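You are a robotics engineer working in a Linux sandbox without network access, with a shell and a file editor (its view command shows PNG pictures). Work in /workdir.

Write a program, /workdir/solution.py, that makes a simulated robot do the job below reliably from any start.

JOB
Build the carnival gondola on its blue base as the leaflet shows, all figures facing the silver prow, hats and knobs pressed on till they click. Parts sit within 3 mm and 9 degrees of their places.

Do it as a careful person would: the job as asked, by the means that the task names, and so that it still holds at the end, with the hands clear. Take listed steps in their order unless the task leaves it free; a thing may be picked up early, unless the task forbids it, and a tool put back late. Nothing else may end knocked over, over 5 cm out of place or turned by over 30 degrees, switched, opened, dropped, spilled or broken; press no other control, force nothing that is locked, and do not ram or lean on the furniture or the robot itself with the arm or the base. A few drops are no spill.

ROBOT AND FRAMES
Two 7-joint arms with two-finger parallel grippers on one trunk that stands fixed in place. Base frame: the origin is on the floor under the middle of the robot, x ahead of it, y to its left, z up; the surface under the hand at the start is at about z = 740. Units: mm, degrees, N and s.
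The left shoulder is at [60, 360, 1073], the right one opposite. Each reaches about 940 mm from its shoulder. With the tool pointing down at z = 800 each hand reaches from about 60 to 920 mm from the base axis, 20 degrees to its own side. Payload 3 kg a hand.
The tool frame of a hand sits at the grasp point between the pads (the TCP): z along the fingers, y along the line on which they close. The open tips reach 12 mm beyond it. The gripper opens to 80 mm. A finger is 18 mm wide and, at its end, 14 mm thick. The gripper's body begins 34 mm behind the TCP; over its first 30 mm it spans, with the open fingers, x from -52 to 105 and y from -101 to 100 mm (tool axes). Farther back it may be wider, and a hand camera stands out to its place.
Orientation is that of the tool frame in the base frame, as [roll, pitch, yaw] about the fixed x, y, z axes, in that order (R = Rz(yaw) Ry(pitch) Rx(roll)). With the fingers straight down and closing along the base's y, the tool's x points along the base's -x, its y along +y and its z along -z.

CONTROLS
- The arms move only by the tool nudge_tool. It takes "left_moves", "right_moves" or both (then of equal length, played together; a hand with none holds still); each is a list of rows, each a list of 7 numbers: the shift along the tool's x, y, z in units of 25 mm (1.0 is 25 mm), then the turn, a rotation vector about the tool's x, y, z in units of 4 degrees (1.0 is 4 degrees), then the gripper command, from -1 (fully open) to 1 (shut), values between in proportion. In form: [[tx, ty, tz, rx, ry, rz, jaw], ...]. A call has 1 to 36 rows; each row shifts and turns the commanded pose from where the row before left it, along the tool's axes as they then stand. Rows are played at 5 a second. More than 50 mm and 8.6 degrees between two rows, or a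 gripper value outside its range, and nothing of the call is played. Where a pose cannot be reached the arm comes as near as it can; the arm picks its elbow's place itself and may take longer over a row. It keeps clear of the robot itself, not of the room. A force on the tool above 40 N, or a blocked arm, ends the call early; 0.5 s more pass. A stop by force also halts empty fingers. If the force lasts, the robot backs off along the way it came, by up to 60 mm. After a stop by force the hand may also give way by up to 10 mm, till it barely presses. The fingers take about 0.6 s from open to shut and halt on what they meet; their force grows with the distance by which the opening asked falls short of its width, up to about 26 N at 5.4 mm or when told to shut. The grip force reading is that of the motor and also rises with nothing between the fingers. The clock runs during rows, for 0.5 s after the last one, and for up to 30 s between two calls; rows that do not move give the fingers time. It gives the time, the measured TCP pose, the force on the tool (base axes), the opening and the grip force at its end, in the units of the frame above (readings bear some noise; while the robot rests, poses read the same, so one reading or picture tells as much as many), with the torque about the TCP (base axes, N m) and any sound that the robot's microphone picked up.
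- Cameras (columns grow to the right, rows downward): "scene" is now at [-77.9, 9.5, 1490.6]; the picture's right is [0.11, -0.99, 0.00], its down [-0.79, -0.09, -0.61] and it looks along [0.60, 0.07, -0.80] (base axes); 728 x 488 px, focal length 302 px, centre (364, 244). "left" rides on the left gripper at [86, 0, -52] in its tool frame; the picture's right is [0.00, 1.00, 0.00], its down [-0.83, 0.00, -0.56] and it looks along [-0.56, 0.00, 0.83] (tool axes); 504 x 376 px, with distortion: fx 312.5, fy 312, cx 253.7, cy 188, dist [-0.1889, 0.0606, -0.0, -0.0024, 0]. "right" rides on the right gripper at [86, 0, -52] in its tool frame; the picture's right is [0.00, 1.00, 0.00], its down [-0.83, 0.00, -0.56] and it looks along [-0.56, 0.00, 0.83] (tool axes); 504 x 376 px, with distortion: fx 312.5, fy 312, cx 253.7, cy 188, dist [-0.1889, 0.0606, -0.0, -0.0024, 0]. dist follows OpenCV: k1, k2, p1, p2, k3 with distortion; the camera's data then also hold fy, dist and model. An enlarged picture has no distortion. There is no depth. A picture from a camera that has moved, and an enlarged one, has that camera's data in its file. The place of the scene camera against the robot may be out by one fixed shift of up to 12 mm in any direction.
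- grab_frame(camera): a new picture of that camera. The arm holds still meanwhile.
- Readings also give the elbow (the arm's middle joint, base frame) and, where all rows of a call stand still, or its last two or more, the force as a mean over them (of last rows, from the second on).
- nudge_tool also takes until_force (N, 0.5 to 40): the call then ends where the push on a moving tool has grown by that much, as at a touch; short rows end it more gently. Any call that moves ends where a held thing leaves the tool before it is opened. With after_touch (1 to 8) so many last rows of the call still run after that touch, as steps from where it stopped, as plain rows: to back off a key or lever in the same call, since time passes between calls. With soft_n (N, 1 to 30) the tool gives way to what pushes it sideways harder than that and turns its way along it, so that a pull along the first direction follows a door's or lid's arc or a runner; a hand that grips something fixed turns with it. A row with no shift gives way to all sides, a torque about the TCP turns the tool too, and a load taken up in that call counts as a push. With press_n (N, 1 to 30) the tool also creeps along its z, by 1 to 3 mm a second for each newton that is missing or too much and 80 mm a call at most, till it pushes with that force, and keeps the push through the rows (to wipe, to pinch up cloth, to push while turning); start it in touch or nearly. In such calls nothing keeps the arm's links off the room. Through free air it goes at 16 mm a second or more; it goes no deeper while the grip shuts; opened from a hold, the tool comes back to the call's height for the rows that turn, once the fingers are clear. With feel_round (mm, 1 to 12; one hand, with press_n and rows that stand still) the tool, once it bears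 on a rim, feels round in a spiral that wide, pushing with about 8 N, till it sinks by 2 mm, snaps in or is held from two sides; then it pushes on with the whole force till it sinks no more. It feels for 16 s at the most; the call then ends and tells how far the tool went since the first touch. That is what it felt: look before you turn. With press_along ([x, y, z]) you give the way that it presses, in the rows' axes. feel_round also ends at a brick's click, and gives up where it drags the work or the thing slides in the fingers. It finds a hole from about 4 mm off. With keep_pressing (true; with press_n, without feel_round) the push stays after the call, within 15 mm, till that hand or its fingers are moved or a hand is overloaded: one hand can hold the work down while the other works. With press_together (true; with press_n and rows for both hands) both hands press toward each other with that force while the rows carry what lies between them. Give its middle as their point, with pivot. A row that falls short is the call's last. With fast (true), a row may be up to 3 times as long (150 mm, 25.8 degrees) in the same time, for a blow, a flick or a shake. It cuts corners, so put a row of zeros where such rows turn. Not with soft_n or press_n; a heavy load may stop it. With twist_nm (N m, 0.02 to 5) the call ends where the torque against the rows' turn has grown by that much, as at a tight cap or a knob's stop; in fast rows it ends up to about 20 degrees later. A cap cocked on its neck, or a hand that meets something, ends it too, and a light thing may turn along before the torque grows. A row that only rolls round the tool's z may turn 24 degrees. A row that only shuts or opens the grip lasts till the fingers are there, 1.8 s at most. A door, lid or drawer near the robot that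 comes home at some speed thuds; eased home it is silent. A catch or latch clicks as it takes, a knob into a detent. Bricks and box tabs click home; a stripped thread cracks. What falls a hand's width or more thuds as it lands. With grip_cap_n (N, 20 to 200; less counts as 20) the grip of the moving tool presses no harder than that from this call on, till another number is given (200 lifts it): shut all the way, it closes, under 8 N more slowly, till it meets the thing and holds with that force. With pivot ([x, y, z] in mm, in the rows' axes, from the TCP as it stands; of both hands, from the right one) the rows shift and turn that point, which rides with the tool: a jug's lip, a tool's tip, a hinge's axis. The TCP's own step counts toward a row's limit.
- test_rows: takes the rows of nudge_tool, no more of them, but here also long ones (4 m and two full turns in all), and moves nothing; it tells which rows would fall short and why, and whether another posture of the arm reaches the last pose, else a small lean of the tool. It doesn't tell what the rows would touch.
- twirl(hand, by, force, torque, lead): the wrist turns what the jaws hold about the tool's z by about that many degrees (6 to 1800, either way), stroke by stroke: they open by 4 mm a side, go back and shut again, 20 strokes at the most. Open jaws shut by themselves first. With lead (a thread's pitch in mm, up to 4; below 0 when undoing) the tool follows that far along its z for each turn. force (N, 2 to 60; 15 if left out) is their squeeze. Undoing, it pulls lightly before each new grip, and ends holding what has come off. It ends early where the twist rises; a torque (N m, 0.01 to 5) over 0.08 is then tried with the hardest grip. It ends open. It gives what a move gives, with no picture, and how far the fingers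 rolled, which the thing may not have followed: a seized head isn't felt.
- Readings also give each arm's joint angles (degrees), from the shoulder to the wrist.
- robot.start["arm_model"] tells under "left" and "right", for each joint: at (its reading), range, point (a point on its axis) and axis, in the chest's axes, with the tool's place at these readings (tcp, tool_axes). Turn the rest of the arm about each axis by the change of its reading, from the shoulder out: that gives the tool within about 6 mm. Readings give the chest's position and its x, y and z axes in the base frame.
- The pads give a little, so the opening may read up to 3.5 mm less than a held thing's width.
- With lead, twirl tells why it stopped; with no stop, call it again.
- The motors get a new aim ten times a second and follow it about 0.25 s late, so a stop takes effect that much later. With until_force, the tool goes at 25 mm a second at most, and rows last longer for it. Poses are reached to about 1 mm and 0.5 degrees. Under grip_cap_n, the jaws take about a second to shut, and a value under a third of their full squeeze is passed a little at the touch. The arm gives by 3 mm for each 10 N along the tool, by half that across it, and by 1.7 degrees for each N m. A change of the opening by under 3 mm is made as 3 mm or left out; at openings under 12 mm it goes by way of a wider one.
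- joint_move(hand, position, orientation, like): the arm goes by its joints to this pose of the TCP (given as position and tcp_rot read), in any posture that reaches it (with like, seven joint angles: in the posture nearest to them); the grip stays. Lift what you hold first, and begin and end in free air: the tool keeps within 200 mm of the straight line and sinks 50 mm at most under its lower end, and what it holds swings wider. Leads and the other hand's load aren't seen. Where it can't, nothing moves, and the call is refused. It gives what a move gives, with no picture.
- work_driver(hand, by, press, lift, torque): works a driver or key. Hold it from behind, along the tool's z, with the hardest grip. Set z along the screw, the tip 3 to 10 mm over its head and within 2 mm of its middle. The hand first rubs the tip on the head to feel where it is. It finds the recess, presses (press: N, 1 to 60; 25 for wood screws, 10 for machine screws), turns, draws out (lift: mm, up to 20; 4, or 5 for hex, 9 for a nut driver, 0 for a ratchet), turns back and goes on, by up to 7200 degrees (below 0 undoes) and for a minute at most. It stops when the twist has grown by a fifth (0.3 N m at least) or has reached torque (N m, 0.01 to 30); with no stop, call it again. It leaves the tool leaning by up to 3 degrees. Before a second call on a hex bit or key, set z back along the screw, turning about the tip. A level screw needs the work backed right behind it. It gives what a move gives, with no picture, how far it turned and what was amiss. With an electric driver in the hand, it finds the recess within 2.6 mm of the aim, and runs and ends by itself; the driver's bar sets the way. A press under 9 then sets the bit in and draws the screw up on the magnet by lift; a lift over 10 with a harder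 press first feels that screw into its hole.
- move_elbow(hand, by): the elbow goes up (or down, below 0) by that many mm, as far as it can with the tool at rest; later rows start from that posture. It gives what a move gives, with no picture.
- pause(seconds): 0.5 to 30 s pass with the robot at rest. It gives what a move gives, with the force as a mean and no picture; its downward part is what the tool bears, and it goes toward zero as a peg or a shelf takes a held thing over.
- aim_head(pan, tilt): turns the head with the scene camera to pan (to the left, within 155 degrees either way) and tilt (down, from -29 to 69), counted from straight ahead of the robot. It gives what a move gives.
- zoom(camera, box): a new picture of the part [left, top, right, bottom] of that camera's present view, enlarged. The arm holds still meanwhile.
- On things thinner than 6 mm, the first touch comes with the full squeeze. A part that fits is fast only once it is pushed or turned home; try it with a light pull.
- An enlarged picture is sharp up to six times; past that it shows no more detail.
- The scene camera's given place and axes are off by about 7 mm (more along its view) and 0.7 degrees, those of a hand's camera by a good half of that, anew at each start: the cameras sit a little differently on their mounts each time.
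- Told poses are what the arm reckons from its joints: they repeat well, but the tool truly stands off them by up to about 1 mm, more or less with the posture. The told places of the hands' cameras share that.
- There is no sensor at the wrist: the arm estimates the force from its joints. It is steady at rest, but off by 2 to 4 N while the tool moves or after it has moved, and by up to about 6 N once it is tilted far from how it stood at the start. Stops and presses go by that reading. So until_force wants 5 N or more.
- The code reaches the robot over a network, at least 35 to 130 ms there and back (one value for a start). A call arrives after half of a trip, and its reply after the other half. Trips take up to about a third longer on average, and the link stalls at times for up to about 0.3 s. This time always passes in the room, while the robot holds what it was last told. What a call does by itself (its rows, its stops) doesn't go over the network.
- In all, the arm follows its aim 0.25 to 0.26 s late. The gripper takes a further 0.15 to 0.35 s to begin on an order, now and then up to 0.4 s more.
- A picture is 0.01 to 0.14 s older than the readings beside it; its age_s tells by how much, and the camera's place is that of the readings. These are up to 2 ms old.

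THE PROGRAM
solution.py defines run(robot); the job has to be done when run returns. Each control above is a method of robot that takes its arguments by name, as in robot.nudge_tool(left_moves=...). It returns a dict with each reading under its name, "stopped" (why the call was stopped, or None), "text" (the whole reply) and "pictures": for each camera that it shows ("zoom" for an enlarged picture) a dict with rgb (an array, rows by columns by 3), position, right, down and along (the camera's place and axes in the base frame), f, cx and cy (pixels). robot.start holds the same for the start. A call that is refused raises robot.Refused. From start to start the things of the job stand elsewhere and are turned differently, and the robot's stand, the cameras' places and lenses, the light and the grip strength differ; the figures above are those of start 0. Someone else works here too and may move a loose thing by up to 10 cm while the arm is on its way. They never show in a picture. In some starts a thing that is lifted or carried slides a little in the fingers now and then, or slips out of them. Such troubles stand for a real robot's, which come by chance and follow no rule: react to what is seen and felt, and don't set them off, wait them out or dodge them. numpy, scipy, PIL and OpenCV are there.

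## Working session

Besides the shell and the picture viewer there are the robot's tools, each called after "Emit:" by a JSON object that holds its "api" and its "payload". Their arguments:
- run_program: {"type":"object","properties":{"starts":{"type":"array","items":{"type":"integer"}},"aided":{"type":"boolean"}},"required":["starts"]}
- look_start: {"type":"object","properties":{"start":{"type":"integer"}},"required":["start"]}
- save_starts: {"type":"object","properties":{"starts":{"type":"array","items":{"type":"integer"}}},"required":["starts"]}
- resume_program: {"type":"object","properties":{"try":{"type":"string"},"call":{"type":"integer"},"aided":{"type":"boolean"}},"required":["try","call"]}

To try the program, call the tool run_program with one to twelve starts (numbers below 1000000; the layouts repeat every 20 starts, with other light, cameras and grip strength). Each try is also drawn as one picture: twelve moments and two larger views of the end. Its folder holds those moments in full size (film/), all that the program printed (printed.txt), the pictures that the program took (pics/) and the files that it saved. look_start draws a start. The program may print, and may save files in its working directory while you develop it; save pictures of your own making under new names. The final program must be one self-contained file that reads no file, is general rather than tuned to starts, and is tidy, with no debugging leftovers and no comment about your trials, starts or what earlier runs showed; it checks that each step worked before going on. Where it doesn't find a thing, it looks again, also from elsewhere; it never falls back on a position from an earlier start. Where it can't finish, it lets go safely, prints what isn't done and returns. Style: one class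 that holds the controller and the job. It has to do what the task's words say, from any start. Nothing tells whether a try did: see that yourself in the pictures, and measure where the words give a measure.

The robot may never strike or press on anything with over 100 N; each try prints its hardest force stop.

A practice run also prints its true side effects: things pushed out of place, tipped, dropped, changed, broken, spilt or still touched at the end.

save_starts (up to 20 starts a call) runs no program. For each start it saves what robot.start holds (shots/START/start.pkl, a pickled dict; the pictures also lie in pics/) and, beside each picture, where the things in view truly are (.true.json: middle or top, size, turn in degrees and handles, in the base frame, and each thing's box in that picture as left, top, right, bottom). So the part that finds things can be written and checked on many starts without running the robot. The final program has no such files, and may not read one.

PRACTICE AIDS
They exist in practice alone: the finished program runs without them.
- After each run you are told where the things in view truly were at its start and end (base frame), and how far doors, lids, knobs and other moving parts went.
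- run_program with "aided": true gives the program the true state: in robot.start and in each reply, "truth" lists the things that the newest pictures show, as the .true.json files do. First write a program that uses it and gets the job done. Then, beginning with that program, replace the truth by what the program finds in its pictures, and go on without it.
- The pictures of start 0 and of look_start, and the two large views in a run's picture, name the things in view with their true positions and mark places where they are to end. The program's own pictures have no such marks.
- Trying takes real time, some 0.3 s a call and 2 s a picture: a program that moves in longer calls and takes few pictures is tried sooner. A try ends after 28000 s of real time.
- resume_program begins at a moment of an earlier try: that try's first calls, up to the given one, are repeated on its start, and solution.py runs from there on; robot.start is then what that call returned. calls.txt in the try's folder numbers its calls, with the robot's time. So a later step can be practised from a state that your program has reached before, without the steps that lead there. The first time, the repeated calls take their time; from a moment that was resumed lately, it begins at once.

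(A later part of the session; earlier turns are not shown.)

View /tmp/e1.png

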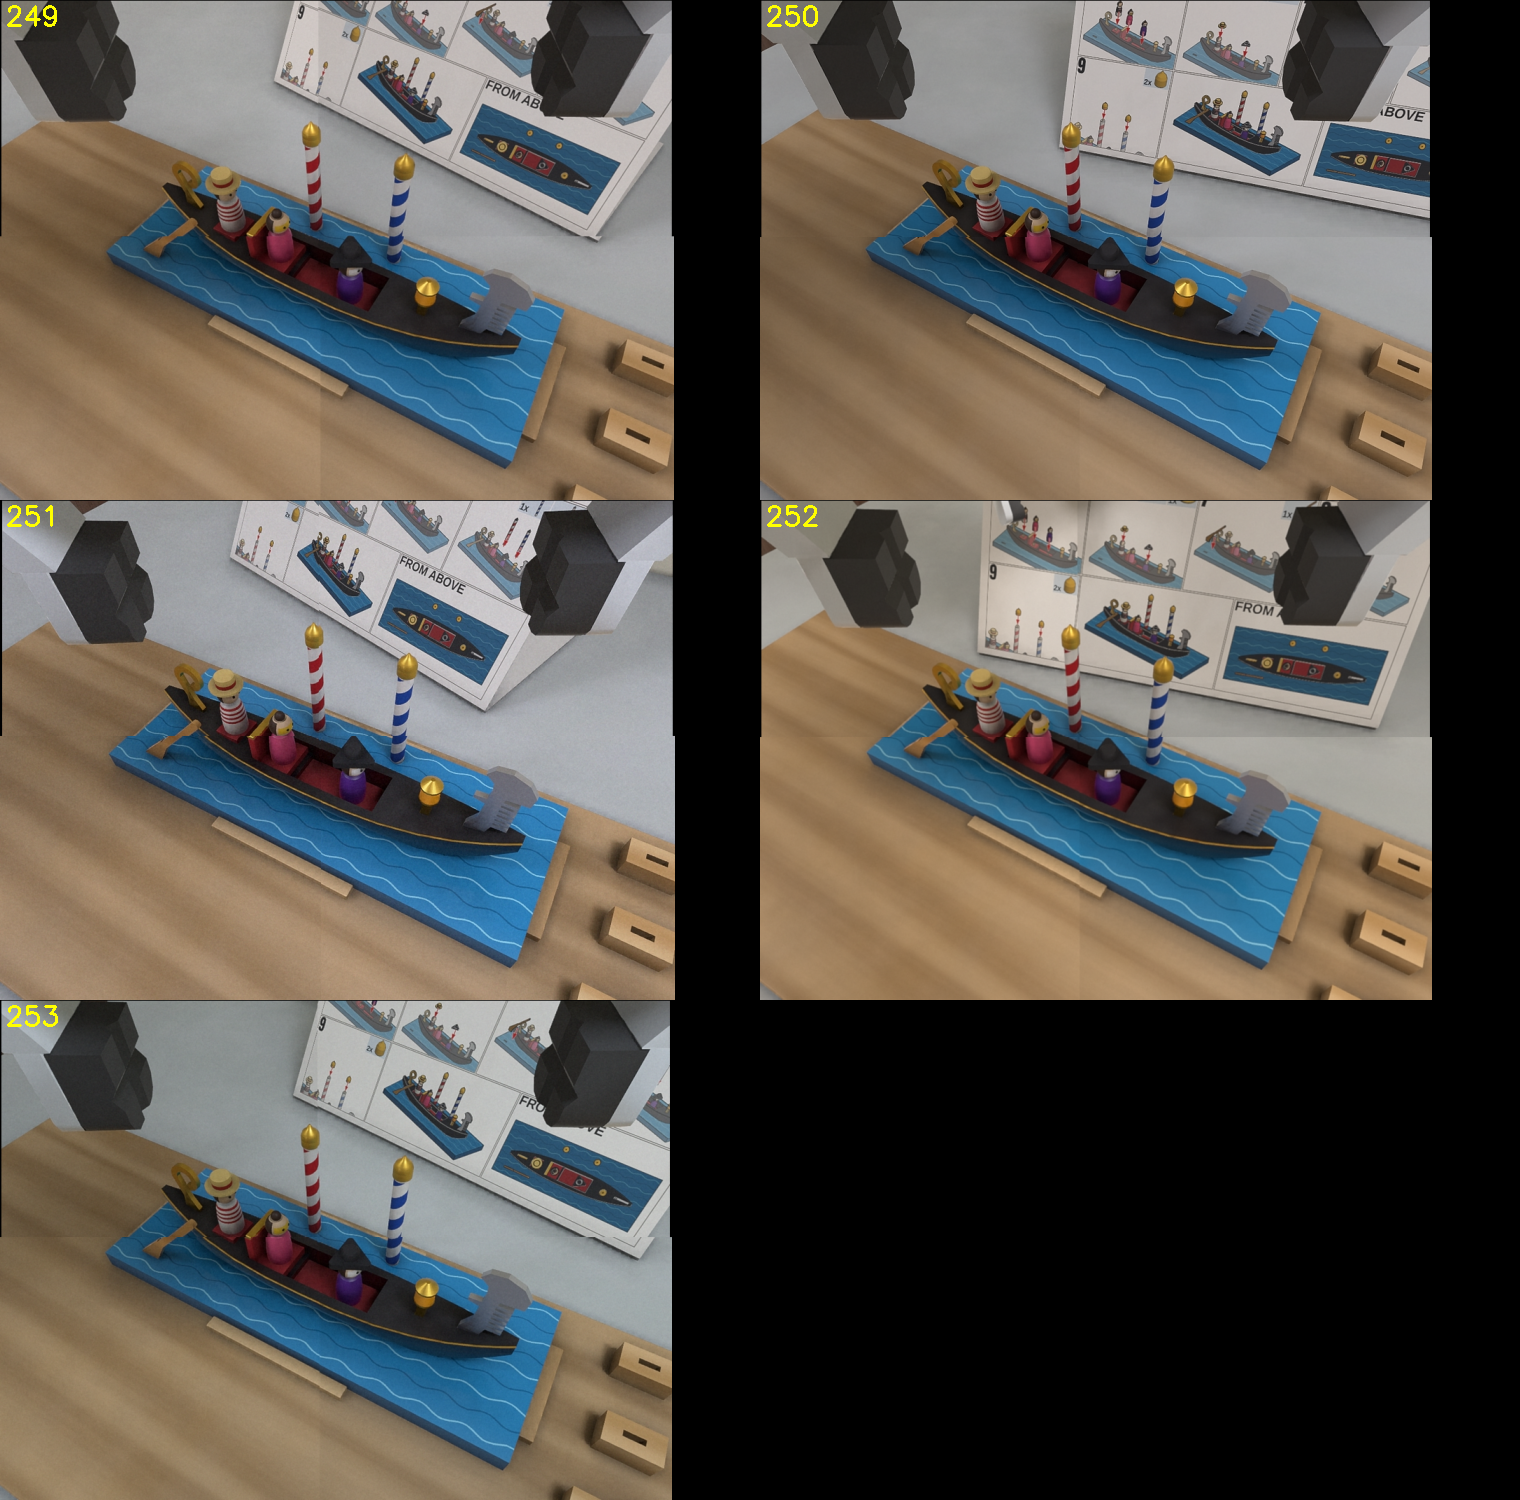

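View /tmp/e2.png

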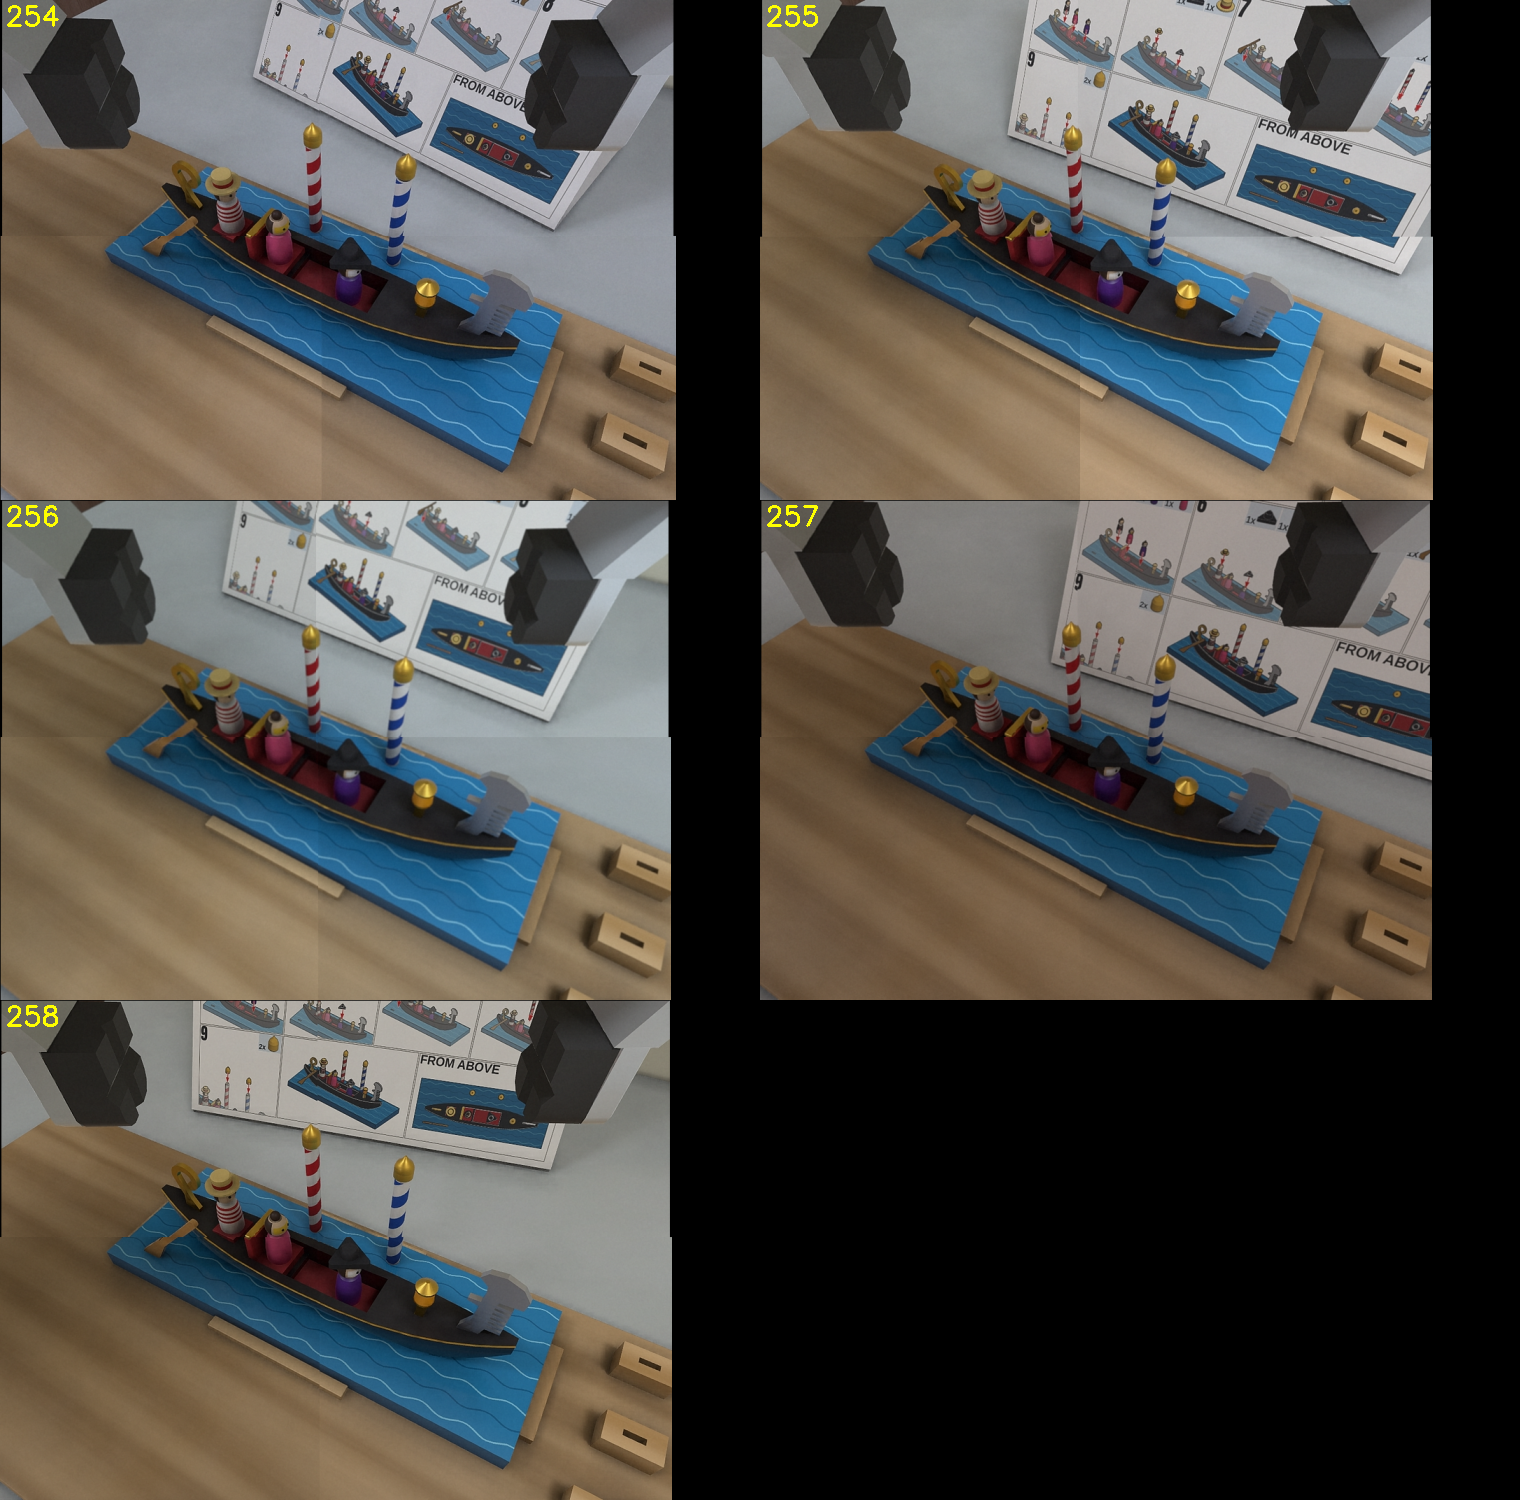

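```bash
cd /workdir; cmp solution.py dev/final_034.py && echo same
```

```text
same
```

Emit:
{"api": "run_program", "payload": {"starts": [259,260,261,262,263,264,265,266,267,268]}}

```text
start 259: the program ran to its end; ended at 1249 s after 787 calls; force stops 0; side effects: none; picture: runs/035_start259/film.png
truly, at the start (base frame, mm): gondola hull middle [376.0, -128.0, 773.0], turned 104.0 degrees; red seat middle [362.0, 174.0, 772.0], turned -71.0 degrees; pink lady figure middle [581.0, 320.0, 776.0], turned 104.0 degrees; purple gentleman figure middle [376.0, 234.0, 776.0], turned 61.0 degrees; striped gondolier figure middle [635.0, 199.0, 765.0], turned -33.0 degrees; silver prow comb middle [583.0, -270.0, 793.0], turned -90.0 degrees; gold stern curl middle [523.0, -261.0, 783.0], turned -90.0 degrees; wooden oar middle [463.0, -280.0, 797.0], turned -90.0 degrees; little lantern middle [512.0, -338.0, 775.0], turned -79.0 degrees; red striped pole middle [533.0, -365.0, 810.0], turned -90.0 degrees; blue striped pole middle [468.0, -365.0, 810.0], turned -90.0 degrees; straw hat middle [430.0, 305.0, 756.0], turned 83.0 degrees; black hat middle [533.0, 329.0, 757.0], turned -90.0 degrees; gold knob middle [379.0, -367.0, 758.0], turned -156.0 degrees; gondola leaflet middle [786.0, -61.0, 873.0], turned -75.0 degrees; canal base middle [533.0, -20.0, 763.0], turned -90.0 degrees
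truly, at the end (base frame, mm): gondola hull middle [525.0, -20.0, 789.0], turned -90.0 degrees; red seat middle [525.0, 17.0, 796.0], turned -90.0 degrees; pink lady figure middle [525.0, 14.0, 812.0], turned -91.0 degrees; purple gentleman figure middle [525.0, -47.0, 800.0], turned -91.0 degrees; striped gondolier figure middle [525.0, 60.0, 823.0], turned -92.0 degrees; silver prow comb middle [525.0, -148.0, 827.0], turned -90.0 degrees; gold stern curl middle [525.0, 99.0, 817.0], turned -90.0 degrees; wooden oar middle [487.0, 93.0, 796.0], turned -90.0 degrees; little lantern middle [525.0, -105.0, 807.0], turned 0.0 degrees; red striped pole middle [580.0, 15.0, 809.0], turned -54.0 degrees; blue striped pole middle [580.0, -60.0, 809.0], turned -65.0 degrees; straw hat middle [525.0, 60.0, 847.0], turned 66.0 degrees; black hat middle [525.0, -51.0, 825.0], turned -91.0 degrees; gold knob middle [580.0, -60.0, 868.0], turned -86.0 degrees; gold knob middle [580.0, 15.0, 868.0], turned -81.0 degrees; red tape gun middle [487.0, -786.0, 769.0], turned 10.0 degrees
Trouble: the second knob slipped out of the fingers
The gondola is built.

start 260: the program ran to its end; ended at 2796 s after 1346 calls; force stops 0; side effects: go knob red on the floor; picture: runs/035_start260/film.png
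truly, at the start (base frame, mm): gondola hull middle [389.0, 73.0, 773.0], turned -81.0 degrees; red seat middle [553.0, 463.0, 766.0], turned 57.0 degrees; pink lady figure middle [377.0, 273.0, 776.0], turned -52.0 degrees; purple gentleman figure middle [634.0, 384.0, 765.0], turned 30.0 degrees; striped gondolier figure middle [490.0, 332.0, 776.0], turned 160.0 degrees; silver prow comb middle [583.0, -219.0, 793.0], turned -90.0 degrees; gold stern curl middle [523.0, -210.0, 783.0], turned -90.0 degrees; wooden oar middle [463.0, -229.0, 797.0], turned -90.0 degrees; little lantern middle [664.0, -273.0, 764.0], turned 150.0 degrees; red striped pole middle [533.0, -315.0, 810.0], turned -90.0 degrees; blue striped pole middle [468.0, -315.0, 810.0], turned -90.0 degrees; straw hat middle [626.0, 304.0, 752.0], turned 29.0 degrees; black hat middle [533.0, 379.0, 757.0], turned -90.0 degrees; gold knob middle [658.0, -308.0, 747.0], turned 66.0 degrees; gold knob middle [519.0, -263.0, 758.0], turned -109.0 degrees; canal base middle [533.0, 30.0, 763.0], turned -90.0 degrees
truly, at the end (base frame, mm): gondola hull middle [525.0, 30.0, 789.0], turned -90.0 degrees; red seat middle [526.0, 67.0, 796.0], turned -90.0 degrees; pink lady figure middle [525.0, 64.0, 812.0], turned -90.0 degrees; purple gentleman figure middle [525.0, 2.0, 800.0], turned -91.0 degrees; striped gondolier figure middle [525.0, 110.0, 823.0], turned -90.0 degrees; silver prow comb middle [525.0, -98.0, 827.0], turned -90.0 degrees; gold stern curl middle [526.0, 148.0, 817.0], turned -90.0 degrees; wooden oar middle [488.0, 143.0, 796.0], turned -90.0 degrees; little lantern middle [525.0, -55.0, 807.0], turned -90.0 degrees; red striped pole middle [580.0, 65.0, 809.0], turned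 -34.0 degrees; blue striped pole middle [581.0, -10.0, 809.0], turned -59.0 degrees; straw hat middle [526.0, 110.0, 848.0], turned -57.0 degrees; black hat middle [525.0, -1.0, 826.0], turned -92.0 degrees; gold knob middle [129.0, -291.0, 7.0], turned 73.0 degrees; gold knob middle [580.0, 65.0, 868.0], turned -74.0 degrees; red tape gun middle [487.0, -736.0, 769.0], turned 10.0 degrees
Trouble: the fingers met something beside the second knob
Trouble: the fingers missed the second knob
Trouble: the second knob slipped out of the fingers
Trouble: the second knob is not to be seen
Trouble: the second knob is not to be seen
Trouble: the second knob is not to be seen
Not in place: second knob

start 261: the program ran to its end; ended at 1154 s after 742 calls; force stops 0; side effects: none; picture: runs/035_start261/film.png
truly, at the start (base frame, mm): gondola hull middle [446.0, -120.0, 773.0], turned -90.0 degrees; red seat middle [587.0, 309.0, 767.0], turned 125.0 degrees; pink lady figure middle [679.0, 96.0, 765.0], turned 124.0 degrees; purple gentleman figure middle [404.0, 81.0, 776.0], turned 56.0 degrees; striped gondolier figure middle [462.0, 245.0, 776.0], turned -105.0 degrees; silver prow comb middle [633.0, -370.0, 793.0], turned -90.0 degrees; gold stern curl middle [573.0, -361.0, 783.0], turned -90.0 degrees; wooden oar middle [513.0, -380.0, 797.0], turned -90.0 degrees; little lantern middle [485.0, -339.0, 775.0], turned 131.0 degrees; red striped pole middle [583.0, -465.0, 810.0], turned -90.0 degrees; blue striped pole middle [518.0, -465.0, 810.0], turned -90.0 degrees; straw hat middle [404.0, 140.0, 756.0], turned -14.0 degrees; black hat middle [583.0, 229.0, 757.0], turned -90.0 degrees; gold knob middle [596.0, -370.0,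 758.0], turned 5.0 degrees; gold knob middle [606.0, -404.0, 758.0], turned -26.0 degrees; gondola work board middle [508.0, -120.0, 754.0], turned -90.0 degrees
truly, at the end (base frame, mm): gondola hull middle [575.0, -120.0, 789.0], turned -90.0 degrees; red seat middle [575.0, -83.0, 796.0], turned -90.0 degrees; pink lady figure middle [576.0, -87.0, 812.0], turned -90.0 degrees; purple gentleman figure middle [576.0, -148.0, 800.0], turned -89.0 degrees; striped gondolier figure middle [575.0, -40.0, 823.0], turned -90.0 degrees; silver prow comb middle [576.0, -248.0, 827.0], turned -90.0 degrees; gold stern curl middle [574.0, -2.0, 817.0], turned -89.0 degrees; wooden oar middle [537.0, -7.0, 796.0], turned -90.0 degrees; little lantern middle [576.0, -205.0, 807.0], turned 90.0 degrees; red striped pole middle [630.0, -85.0, 809.0], turned -36.0 degrees; blue striped pole middle [630.0, -160.0, 809.0], turned -57.0 degrees; straw hat middle [575.0, -39.0, 848.0], turned -44.0 degrees; black hat middle [576.0, -151.0, 825.0], turned -91.0 degrees; gold knob middle [630.0, -85.0, 868.0], turned -92.0 degrees
The gondola is built.

start 262: the program ran to its end; ended at 1297 s after 826 calls; force stops 0; side effects: none; picture: runs/035_start262/film.png
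truly, at the start (base frame, mm): gondola hull middle [396.0, -20.0, 773.0], turned -90.0 degrees; red seat middle [417.0, 293.0, 772.0], turned -95.0 degrees; pink lady figure middle [435.0, 333.0, 776.0], turned 91.0 degrees; purple gentleman figure middle [328.0, 161.0, 776.0], turned 84.0 degrees; striped gondolier figure middle [339.0, 77.0, 776.0], turned -129.0 degrees; silver prow comb middle [583.0, -269.0, 793.0], turned -90.0 degrees; gold stern curl middle [523.0, -260.0, 783.0], turned -90.0 degrees; wooden oar middle [463.0, -279.0, 797.0], turned -90.0 degrees; little lantern middle [615.0, -318.0, 775.0], turned -77.0 degrees; red striped pole middle [533.0, -365.0, 810.0], turned -90.0 degrees; blue striped pole middle [468.0, -365.0, 810.0], turned -90.0 degrees; straw hat middle [600.0, 244.0, 756.0], turned 1.0 degrees; black hat middle [533.0, 329.0, 757.0], turned -90.0 degrees; gold knob middle [399.0, -363.0, 758.0], turned 32.0 degrees; canal base middle [533.0, -20.0, 763.0], turned -90.0 degrees; gondola work board middle [458.0, -20.0, 754.0], turned -90.0 degrees
truly, at the end (base frame, mm): gondola hull middle [525.0, -20.0, 789.0], turned -90.0 degrees; red seat middle [525.0, 16.0, 796.0], turned -90.0 degrees; pink lady figure middle [525.0, 13.0, 812.0], turned -89.0 degrees; purple gentleman figure middle [525.0, -48.0, 800.0], turned -91.0 degrees; striped gondolier figure middle [526.0, 60.0, 823.0], turned -91.0 degrees; silver prow comb middle [524.0, -148.0, 827.0], turned -90.0 degrees; gold stern curl middle [526.0, 98.0, 817.0], turned -90.0 degrees; wooden oar middle [487.0, 93.0, 796.0], turned -90.0 degrees; little lantern middle [524.0, -105.0, 807.0], turned -90.0 degrees; red striped pole middle [580.0, 15.0, 809.0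], turned -71.0 degrees; blue striped pole middle [580.0, -60.0, 809.0], turned -67.0 degrees; straw hat middle [526.0, 60.0, 847.0], turned -31.0 degrees; black hat middle [525.0, -52.0, 826.0], turned -91.0 degrees; gold knob middle [580.0, 15.0, 868.0], turned 9.0 degrees; red tape gun middle [487.0, -786.0, 769.0], turned 10.0 degrees
Trouble: the oar does not go in
The gondola is built.

start 263: the program ran to its end; ended at 1286 s after 772 calls; force stops 0; side effects: none; picture: runs/035_start263/film.png
truly, at the start (base frame, mm): gondola hull middle [396.0, 30.0, 773.0], turned -90.0 degrees; red seat middle [653.0, 357.0, 755.0], turned 134.0 degrees; pink lady figure middle [608.0, 283.0, 776.0], turned 97.0 degrees; purple gentleman figure middle [452.0, 313.0, 776.0], turned -73.0 degrees; striped gondolier figure middle [532.0, 461.0, 765.0], turned 27.0 degrees; silver prow comb middle [583.0, -219.0, 793.0], turned -90.0 degrees; gold stern curl middle [523.0, -210.0, 783.0], turned -90.0 degrees; wooden oar middle [463.0, -229.0, 797.0], turned -90.0 degrees; little lantern middle [560.0, -247.0, 775.0], turned -72.0 degrees; red striped pole middle [533.0, -315.0, 810.0], turned -90.0 degrees; blue striped pole middle [468.0, -315.0, 810.0], turned -90.0 degrees; straw hat middle [324.0, 204.0, 756.0], turned -28.0 degrees; black hat middle [533.0, 379.0, 757.0], turned -90.0 degrees; gold knob middle [494.0, -239.0, 758.0], turned -106.0 degrees; gold knob middle [508.0, -308.0, 758.0], turned -34.0 degrees; canal base middle [533.0, 30.0, 763.0], turned -90.0 degrees
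truly, at the end (base frame, mm): gondola hull middle [525.0, 30.0, 789.0], turned -90.0 degrees; red seat middle [525.0, 67.0, 796.0], turned -90.0 degrees; pink lady figure middle [525.0, 63.0, 812.0], turned -90.0 degrees; purple gentleman figure middle [526.0, 2.0, 800.0], turned -90.0 degrees; striped gondolier figure middle [525.0, 110.0, 823.0], turned -90.0 degrees; silver prow comb middle [525.0, -98.0, 827.0], turned -90.0 degrees; gold stern curl middle [525.0, 148.0, 817.0], turned -90.0 degrees; wooden oar middle [487.0, 143.0, 796.0], turned -90.0 degrees; little lantern middle [525.0, -55.0, 807.0], turned 0.0 degrees; red striped pole middle [580.0, 65.0, 809.0], turned -48.0 degrees; blue striped pole middle [580.0, -10.0, 809.0], turned -60.0 degrees; straw hat middle [525.0, 110.0, 847.0], turned -57.0 degrees; black hat middle [526.0, -1.0, 826.0], turned -90.0 degrees; gold knob middle [580.0, 65.0, 868.0], turned 38.0 degrees; red tape gun middle [487.0, -736.0, 769.0], turned 10.0 degrees; brown carton left bottom flap middle [408.0, -910.0, 748.0], turned to 0.0 degrees (shut 90.0, open 0.0)
truly, parts that move: brown carton left bottom flap turns from 90 (shut) to 0 (open) degrees: 0 at the start, 0 to 0 on the way, 0 at the end
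The gondola is built.

start 264: the program ran to its end; ended at 1489 s after 868 calls; force stops 0; side effects: none; picture: runs/035_start264/film.png
truly, at the start (base frame, mm): gondola hull middle [496.0, -20.0, 773.0], turned -90.0 degrees; red seat middle [438.0, 119.0, 772.0], turned 6.0 degrees; pink lady figure middle [652.0, 202.0, 776.0], turned 104.0 degrees; purple gentleman figure middle [640.0, 385.0, 776.0], turned -23.0 degrees; striped gondolier figure middle [536.0, 295.0, 776.0], turned -150.0 degrees; silver prow comb middle [683.0, -269.0, 793.0], turned -90.0 degrees; gold stern curl middle [623.0, -260.0, 783.0], turned -90.0 degrees; wooden oar middle [563.0, -279.0, 797.0], turned -90.0 degrees; little lantern middle [735.0, -355.0, 764.0], turned -20.0 degrees; red striped pole middle [633.0, -365.0, 810.0], turned -90.0 degrees; blue striped pole middle [568.0, -365.0, 810.0], turned -90.0 degrees; straw hat middle [600.0, 226.0, 756.0], turned 97.0 degrees; black hat middle [633.0, 329.0, 757.0], turned -90.0 degrees; gold knob middle [774.0, -247.0, 747.0], turned -179.0 degrees; gold knob middle [619.0, -334.0, 758.0], turned 66.0 degrees; canal base middle [633.0, -20.0, 763.0], turned -90.0 degrees
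truly, at the end (base frame, mm): gondola hull middle [625.0, -20.0, 789.0], turned -90.0 degrees; red seat middle [625.0, 17.0, 796.0], turned -90.0 degrees; pink lady figure middle [625.0, 14.0, 812.0], turned -90.0 degrees; purple gentleman figure middle [625.0, -48.0, 800.0], turned -91.0 degrees; striped gondolier figure middle [625.0, 60.0, 823.0], turned -89.0 degrees; silver prow comb middle [625.0, -148.0, 827.0], turned -90.0 degrees; gold stern curl middle [625.0, 98.0, 817.0], turned -90.0 degrees; wooden oar middle [587.0, 93.0, 796.0], turned -90.0 degrees; little lantern middle [625.0, -105.0, 807.0], turned 90.0 degrees; red striped pole middle [680.0, 16.0, 809.0], turned -52.0 degrees; blue striped pole middle [680.0, -59.0, 809.0], turned -52.0 degrees; straw hat middle [625.0, 60.0, 847.0], turned 68.0 degrees; black hat middle [628.0, -47.0, 825.0], turned 29.0 degrees; gold knob middle [680.0, 16.0, 868.0], turned -65.0 degrees
Trouble: the black hat slipped out of the fingers
The gondola is built.

start 265: the program ran to its end; ended at 1261 s after 797 calls; force stops 0; side effects: none; picture: runs/035_start265/film.png
truly, at the start (base frame, mm): gondola hull middle [396.0, 30.0, 773.0], turned -90.0 degrees; red seat middle [421.0, 310.0, 772.0], turned 38.0 degrees; pink lady figure middle [464.0, 439.0, 776.0], turned 169.0 degrees; purple gentleman figure middle [383.0, 253.0, 776.0], turned -87.0 degrees; striped gondolier figure middle [652.0, 387.0, 749.0], turned -90.0 degrees; silver prow comb middle [583.0, -219.0, 793.0], turned -90.0 degrees; gold stern curl middle [523.0, -210.0, 783.0], turned -90.0 degrees; wooden oar middle [463.0, -229.0, 797.0], turned -90.0 degrees; little lantern middle [551.0, -246.0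, 775.0], turned 88.0 degrees; red striped pole middle [533.0, -315.0, 810.0], turned -90.0 degrees; blue striped pole middle [468.0, -315.0, 810.0], turned -90.0 degrees; straw hat middle [684.0, 266.0, 745.0], turned 42.0 degrees; black hat middle [533.0, 379.0, 757.0], turned -90.0 degrees; gold knob middle [428.0, -189.0, 758.0], turned 66.0 degrees; gold knob middle [499.0, -268.0, 758.0], turned 84.0 degrees; canal base middle [533.0, 30.0, 763.0], turned -90.0 degrees
truly, at the end (base frame, mm): gondola hull middle [525.0, 30.0, 789.0], turned -90.0 degrees; red seat middle [525.0, 67.0, 796.0], turned -90.0 degrees; pink lady figure middle [526.0, 64.0, 812.0], turned -90.0 degrees; purple gentleman figure middle [525.0, 2.0, 800.0], turned -90.0 degrees; striped gondolier figure middle [525.0, 110.0, 823.0], turned -91.0 degrees; silver prow comb middle [525.0, -98.0, 827.0], turned -90.0 degrees; gold stern curl middle [525.0, 148.0, 817.0], turned -90.0 degrees; wooden oar middle [487.0, 143.0, 796.0], turned -90.0 degrees; little lantern middle [525.0, -55.0, 807.0], turned 90.0 degrees; red striped pole middle [580.0, 65.0, 809.0], turned -50.0 degrees; blue striped pole middle [581.0, -10.0, 809.0], turned -60.0 degrees; straw hat middle [525.0, 110.0, 847.0], turned 24.0 degrees; black hat middle [525.0, -1.0, 825.0], turned -89.0 degrees; gold knob middle [580.0, 65.0, 868.0], turned 52.0 degrees; red tape gun middle [487.0, -736.0, 769.0], turned 10.0 degrees; brown carton left bottom flap middle [408.0, -910.0, 748.0], turned to 0.0 degrees (shut 90.0, open 0.0)
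truly, parts that move: brown carton left bottom flap turns from 90 (shut) to 0 (open) degrees: 0 at the start, 0 to 0 on the way, 0 at the end
Trouble: the black hat slipped out of the fingers
The gondola is built.

start 266: the program ran to its end; ended at 1063 s after 696 calls; force stops 0; side effects: none; picture: runs/035_start266/film.png
truly, at the start (base frame, mm): gondola hull middle [396.0, -20.0, 773.0], turned -90.0 degrees; red seat middle [444.0, 381.0, 772.0], turned -106.0 degrees; pink lady figure middle [310.0, 5.0, 776.0], turned 9.0 degrees; purple gentleman figure middle [616.0, 248.0, 776.0], turned 65.0 degrees; striped gondolier figure middle [339.0, 230.0, 776.0], turned 103.0 degrees; silver prow comb middle [583.0, -269.0, 793.0], turned -90.0 degrees; gold stern curl middle [523.0, -260.0, 783.0], turned -90.0 degrees; wooden oar middle [463.0, -279.0, 797.0], turned -90.0 degrees; little lantern middle [672.0, -302.0, 764.0], turned -153.0 degrees; red striped pole middle [533.0, -365.0, 810.0], turned -90.0 degrees; blue striped pole middle [468.0, -365.0, 810.0], turned -90.0 degrees; straw hat middle [705.0, 313.0, 745.0], turned -136.0 degrees; black hat middle [533.0, 329.0, 757.0], turned -90.0 degrees; canal base middle [533.0, -20.0, 763.0], turned -90.0 degrees; gondola work board middle [458.0, -20.0, 754.0], turned -90.0 degrees; folded teal t-shirt middle [613.0, -554.0, 771.0], turned -89.0 degrees
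truly, at the end (base frame, mm): gondola hull middle [525.0, -20.0, 789.0], turned -90.0 degrees; red seat middle [526.0, 16.0, 796.0], turned -90.0 degrees; pink lady figure middle [525.0, 13.0, 812.0], turned -90.0 degrees; purple gentleman figure middle [525.0, -49.0, 800.0], turned -90.0 degrees; striped gondolier figure middle [526.0, 60.0, 823.0], turned -90.0 degrees; silver prow comb middle [525.0, -149.0, 827.0], turned -90.0 degrees; gold stern curl middle [525.0, 98.0, 817.0], turned -90.0 degrees; wooden oar middle [487.0, 93.0, 796.0], turned -90.0 degrees; little lantern middle [525.0, -105.0, 807.0], turned -90.0 degrees; red striped pole middle [580.0, 15.0, 809.0], turned -69.0 degrees; blue striped pole middle [580.0, -60.0, 809.0], turned -62.0 degrees; straw hat middle [526.0, 60.0, 847.0], turned -150.0 degrees; black hat middle [525.0, -52.0, 825.0], turned -91.0 degrees; gold knob middle [580.0, 15.0, 868.0], turned 25.0 degrees; red tape gun middle [487.0, -786.0, 769.0], turned 10.0 degrees
The gondola is built.

start 267: the program ran to its end; ended at 2529 s after 1120 calls; force stops 0; side effects: none; picture: runs/035_start267/film.png
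truly, at the start (base frame, mm): gondola hull middle [396.0, -20.0, 773.0], turned -90.0 degrees; red seat middle [338.0, 163.0, 772.0], turned -88.0 degrees; pink lady figure middle [408.0, 336.0, 776.0], turned -9.0 degrees; purple gentleman figure middle [509.0, 226.0, 776.0], turned -122.0 degrees; striped gondolier figure middle [534.0, 294.0, 776.0], turned -179.0 degrees; silver prow comb middle [583.0, -270.0, 793.0], turned -90.0 degrees; gold stern curl middle [523.0, -261.0, 783.0], turned -90.0 degrees; wooden oar middle [463.0, -280.0, 797.0], turned -90.0 degrees; little lantern middle [655.0, -231.0, 764.0], turned -178.0 degrees; red striped pole middle [533.0, -365.0, 810.0], turned -90.0 degrees; blue striped pole middle [468.0, -365.0, 810.0], turned -90.0 degrees; straw hat middle [407.0, 259.0, 756.0], turned 175.0 degrees; black hat middle [533.0, 329.0, 757.0], turned -90.0 degrees; gold knob middle [427.0, -267.0, 758.0], turned -88.0 degrees; gold knob middle [546.0, -277.0, 758.0], turned 121.0 degrees; canal base middle [533.0, -20.0, 763.0], turned -90.0 degrees
truly, at the end (base frame, mm): gondola hull middle [525.0, -20.0, 789.0], turned -90.0 degrees; red seat middle [525.0, 16.0, 796.0], turned -90.0 degrees; pink lady figure middle [525.0, 13.0, 812.0], turned -90.0 degrees; purple gentleman figure middle [525.0, -49.0, 800.0], turned -90.0 degrees; striped gondolier figure middle [525.0, 59.0, 823.0], turned -90.0 degrees; silver prow comb middle [525.0, -149.0, 827.0], turned -90.0 degrees; gold stern curl middle [525.0, 98.0, 817.0], turned -90.0 degrees; wooden oar middle [487.0, 93.0, 796.0], turned -90.0 degrees; little lantern middle [525.0, -105.0, 807.0], turned 180.0 degrees; red striped pole middle [580.0, 15.0, 809.0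], turned -57.0 degrees; blue striped pole middle [580.0, -60.0, 809.0], turned -71.0 degrees; straw hat middle [525.0, 59.0, 847.0], turned 159.0 degrees; black hat middle [521.0, -28.0, 781.0], turned -166.0 degrees; gold knob middle [580.0, 15.0, 868.0], turned -80.0 degrees; gold knob middle [580.0, -60.0, 868.0], turned 16.0 degrees; red tape gun middle [487.0, -786.0, 769.0], turned 10.0 degrees
Trouble: the black hat slipped out of the fingers
Trouble: there is no way to grip the black hat
Trouble: there is no way to grip the black hat
Trouble: there is no way to grip the black hat
Trouble: there is no way to grip the black hat
Trouble: there is no way to grip the black hat
Trouble: there is no way to grip the black hat
Trouble: there is no way to grip the black hat
Trouble: there is no way to grip the black hat
Trouble: there is no way to grip the black hat
Trouble: there is no way to grip the black hat
Trouble: there is no way to grip the black hat
Trouble: the fingers met something beside the first knob
Trouble: the second knob slipped out of the fingers
Trouble: there is no way to grip the black hat
Trouble: there is no way to grip the black hat
Trouble: there is no way to grip the black hat
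Trouble: there is no way to grip the black hat
Trouble: there is no way to grip the black hat
Trouble: there is no way to grip the black hat
Trouble: there is no way to grip the black hat
Trouble: there is no way to grip the black hat
Trouble: there is no way to grip the black hat
Trouble: there is no way to grip the black hat
Trouble: there is no way to grip the black hat
Trouble: there is no way to grip the black hat
Not in place: black hat

start 268: the program ran to its end; ended at 1462 s after 898 calls; force stops 0; side effects: none; picture: runs/035_start268/film.png
truly, at the start (base frame, mm): gondola hull middle [396.0, -20.0, 773.0], turned -90.0 degrees; red seat middle [595.0, 358.0, 772.0], turned -98.0 degrees; pink lady figure middle [344.0, 205.0, 776.0], turned -131.0 degrees; purple gentleman figure middle [434.0, 343.0, 776.0], turned -154.0 degrees; striped gondolier figure middle [334.0, 8.0, 776.0], turned -123.0 degrees; silver prow comb middle [583.0, -269.0, 793.0], turned -90.0 degrees; gold stern curl middle [523.0, -260.0, 783.0], turned -90.0 degrees; wooden oar middle [463.0, -279.0, 797.0], turned -90.0 degrees; little lantern middle [661.0, -249.0, 764.0], turned -67.0 degrees; red striped pole middle [533.0, -365.0, 810.0], turned -90.0 degrees; blue striped pole middle [468.0, -365.0, 810.0], turned -90.0 degrees; straw hat middle [665.0, 260.0, 745.0], turned -116.0 degrees; black hat middle [533.0, 329.0, 757.0], turned -90.0 degrees; gold knob middle [647.0, -301.0, 747.0], turned -76.0 degrees; gold knob middle [551.0, -229.0, 758.0], turned -19.0 degrees; canal base middle [533.0, -20.0, 763.0], turned -90.0 degrees
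truly, at the end (base frame, mm): gondola hull middle [525.0, -20.0, 789.0], turned -90.0 degrees; red seat middle [525.0, 17.0, 796.0], turned -90.0 degrees; pink lady figure middle [525.0, 14.0, 812.0], turned -90.0 degrees; purple gentleman figure middle [525.0, -48.0, 800.0], turned -91.0 degrees; striped gondolier figure middle [525.0, 60.0, 823.0], turned -90.0 degrees; silver prow comb middle [525.0, -148.0, 827.0], turned -90.0 degrees; gold stern curl middle [525.0, 98.0, 817.0], turned -90.0 degrees; wooden oar middle [487.0, 93.0, 796.0], turned -90.0 degrees; little lantern middle [525.0, -105.0, 807.0], turned 0.0 degrees; red striped pole middle [580.0, 15.0, 809.0], turned -57.0 degrees; blue striped pole middle [580.0, -60.0, 809.0], turned -58.0 degrees; straw hat middle [525.0, 60.0, 847.0], turned -130.0 degrees; black hat middle [525.0, -51.0, 825.0], turned -92.0 degrees; gold knob middle [580.0, 15.0, 868.0], turned -54.0 degrees; red tape gun middle [487.0, -786.0, 769.0], turned 10.0 degrees
Trouble: the arm fell short
The gondola is built.
```

```bash
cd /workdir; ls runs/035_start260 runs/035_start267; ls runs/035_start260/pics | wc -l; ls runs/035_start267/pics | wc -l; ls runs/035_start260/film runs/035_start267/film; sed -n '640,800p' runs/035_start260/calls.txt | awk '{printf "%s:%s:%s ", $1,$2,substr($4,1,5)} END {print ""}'
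```

```text
runs/035_start260:
calls.txt
film
film.png
pics
printed.txt
solution.py

runs/035_start267:
calls.txt
film
film.png
pics
printed.txt
solution.py
1284
682
runs/035_start260/film:
00_0s.png
01_47s.png
02_186s.png
03_295s.png
04_457s.png
05_700s.png
06_958s.png
07_1242s.png
08_1532s.png
09_1897s.png
10_2345s.png
11_2796s.png

runs/035_start267/film:
00_0s.png
01_78s.png
02_159s.png
03_256s.png
04_354s.png
05_536s.png
06_744s.png
07_1185s.png
08_1434s.png
09_1765s.png
10_2081s.png
11_2529s.png
640:1042.2:joint 641:1044.7:joint 642:1047.1:nudge 643:1048.3:pause 644:1048.5:zoom 645:1048.6:zoom 646:1052.0:nudge 647:1053.2:pause 648:1053.4:zoom 649:1053.5:zoom 650:1058.0:nudge 651:1059.9:nudge 652:1061.9:nudge 653:1063.1:pause 654:1063.2:zoom 655:1063.4:zoom 656:1066.9:joint 657:1069.2:joint 658:1070.8:joint 659:1071.9:nudge 660:1074.1:joint 661:1075.3:nudge 662:1076.8:nudge 663:1079.4:nudge 664:1081.0:nudge 665:1082.6:nudge 666:1084.8:nudge 667:1090.7:nudge 668:1092.9:joint 669:1095.0:joint 670:1096.8:nudge 671:1098.0:pause 672:1098.1:zoom 673:1101.5:nudge 674:1103.8:nudge 675:1106.9:joint 676:1109.0:joint 677:1110.2:pause 678:1110.3:zoom 679:1113.1:joint 680:1114.3:pause 681:1114.5:zoom 682:1116.2:nudge 683:1117.6:joint 684:1119.2:nudge 685:1120.4:pause 686:1120.6:zoom 687:1124.0:joint 688:1125.2:pause 689:1125.3:zoom 690:1132.0:nudge 691:1133.8:joint 692:1135.2:nudge 693:1136.4:pause 694:1136.5:zoom 695:1139.5:nudge 696:1141.1:nudge 697:1142.7:nudge 698:1145.0:nudge 699:1147.2:joint 700:1148.5:pause 701:1148.6:zoom 702:1150.5:joint 703:1151.7:pause 704:1151.8:zoom 705:1153.5:nudge 706:1155.5:joint 707:1156.9:nudge 708:1158.1:pause 709:1158.2:zoom 710:1161.4:joint 711:1162.7:pause 712:1162.8:zoom 713:1177.8:joint 714:1179.0:pause 715:1179.1:zoom 716:1198.6:joint 717:1200.6:joint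 718:1202.7:joint 719:1205.2:joint 720:1208.0:joint 721:1209.2:pause 722:1209.4:zoom 723:1209.5:zoom 724:1209.7:zoom 725:1209.8:zoom 726:1209.9:zoom 727:1210.0:zoom 728:1212.8:joint 729:1214.7:joint 730:1216.0:pause 731:1216.1:zoom 732:1218.8:joint 733:1220.0:pause 734:1220.2:zoom 735:1232.6:nudge 736:1236.4:joint 737:1237.8:nudge 738:1239.0:pause 739:1239.2:zoom 740:1242.1:nudge 741:1243.5:nudge 742:1245.9:nudge 743:1247.6:nudge 744:1249.1:joint 745:1251.2:joint 746:1253.2:joint 747:1255.1:nudge 748:1256.3:pause 749:1256.4:zoom 750:1259.1:joint 751:1260.3:pause 752:1260.5:zoom 753:1262.9:joint 754:1265.3:joint 755:1266.5:pause 756:1266.7:zoom 757:1266.8:zoom 758:1267.0:zoom 759:1267.1:zoom 760:1267.2:zoom 761:1267.4:zoom 762:1272.4:joint 763:1274.2:joint 764:1275.4:pause 765:1275.5:zoom 766:1275.7:zoom 767:1275.8:zoom 768:1275.9:zoom 769:1276.2:zoom 770:1279.7:zoom 771:1283.2:zoom 772:1286.5:zoom 773:1289.8:zoom 774:1293.1:zoom 775:1295.4:zoom 776:1297.8:zoom 777:1300.1:zoom 778:1303.0:zoom 779:1308.0:joint 780:1309.3:pause 781:1309.4:zoom 782:1313.2:joint 783:1314.5:pause 784:1314.6:zoom 785:1337.0:joint 786:1338.3:pause 787:1338.4:zoom 788:1366.2:joint 789:1367.4:pause 790:1367.5:zoom 791:1367.7:zoom 792:1367.9:zoom 793:1371.2:zoom 794:1374.7:zoom 795:1378.0:zoom 796:1381.3:zoom 797:1389.5:joint 798:1390.7:pause 799:1390.8:zoom 800:1391.0:zoom 
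```

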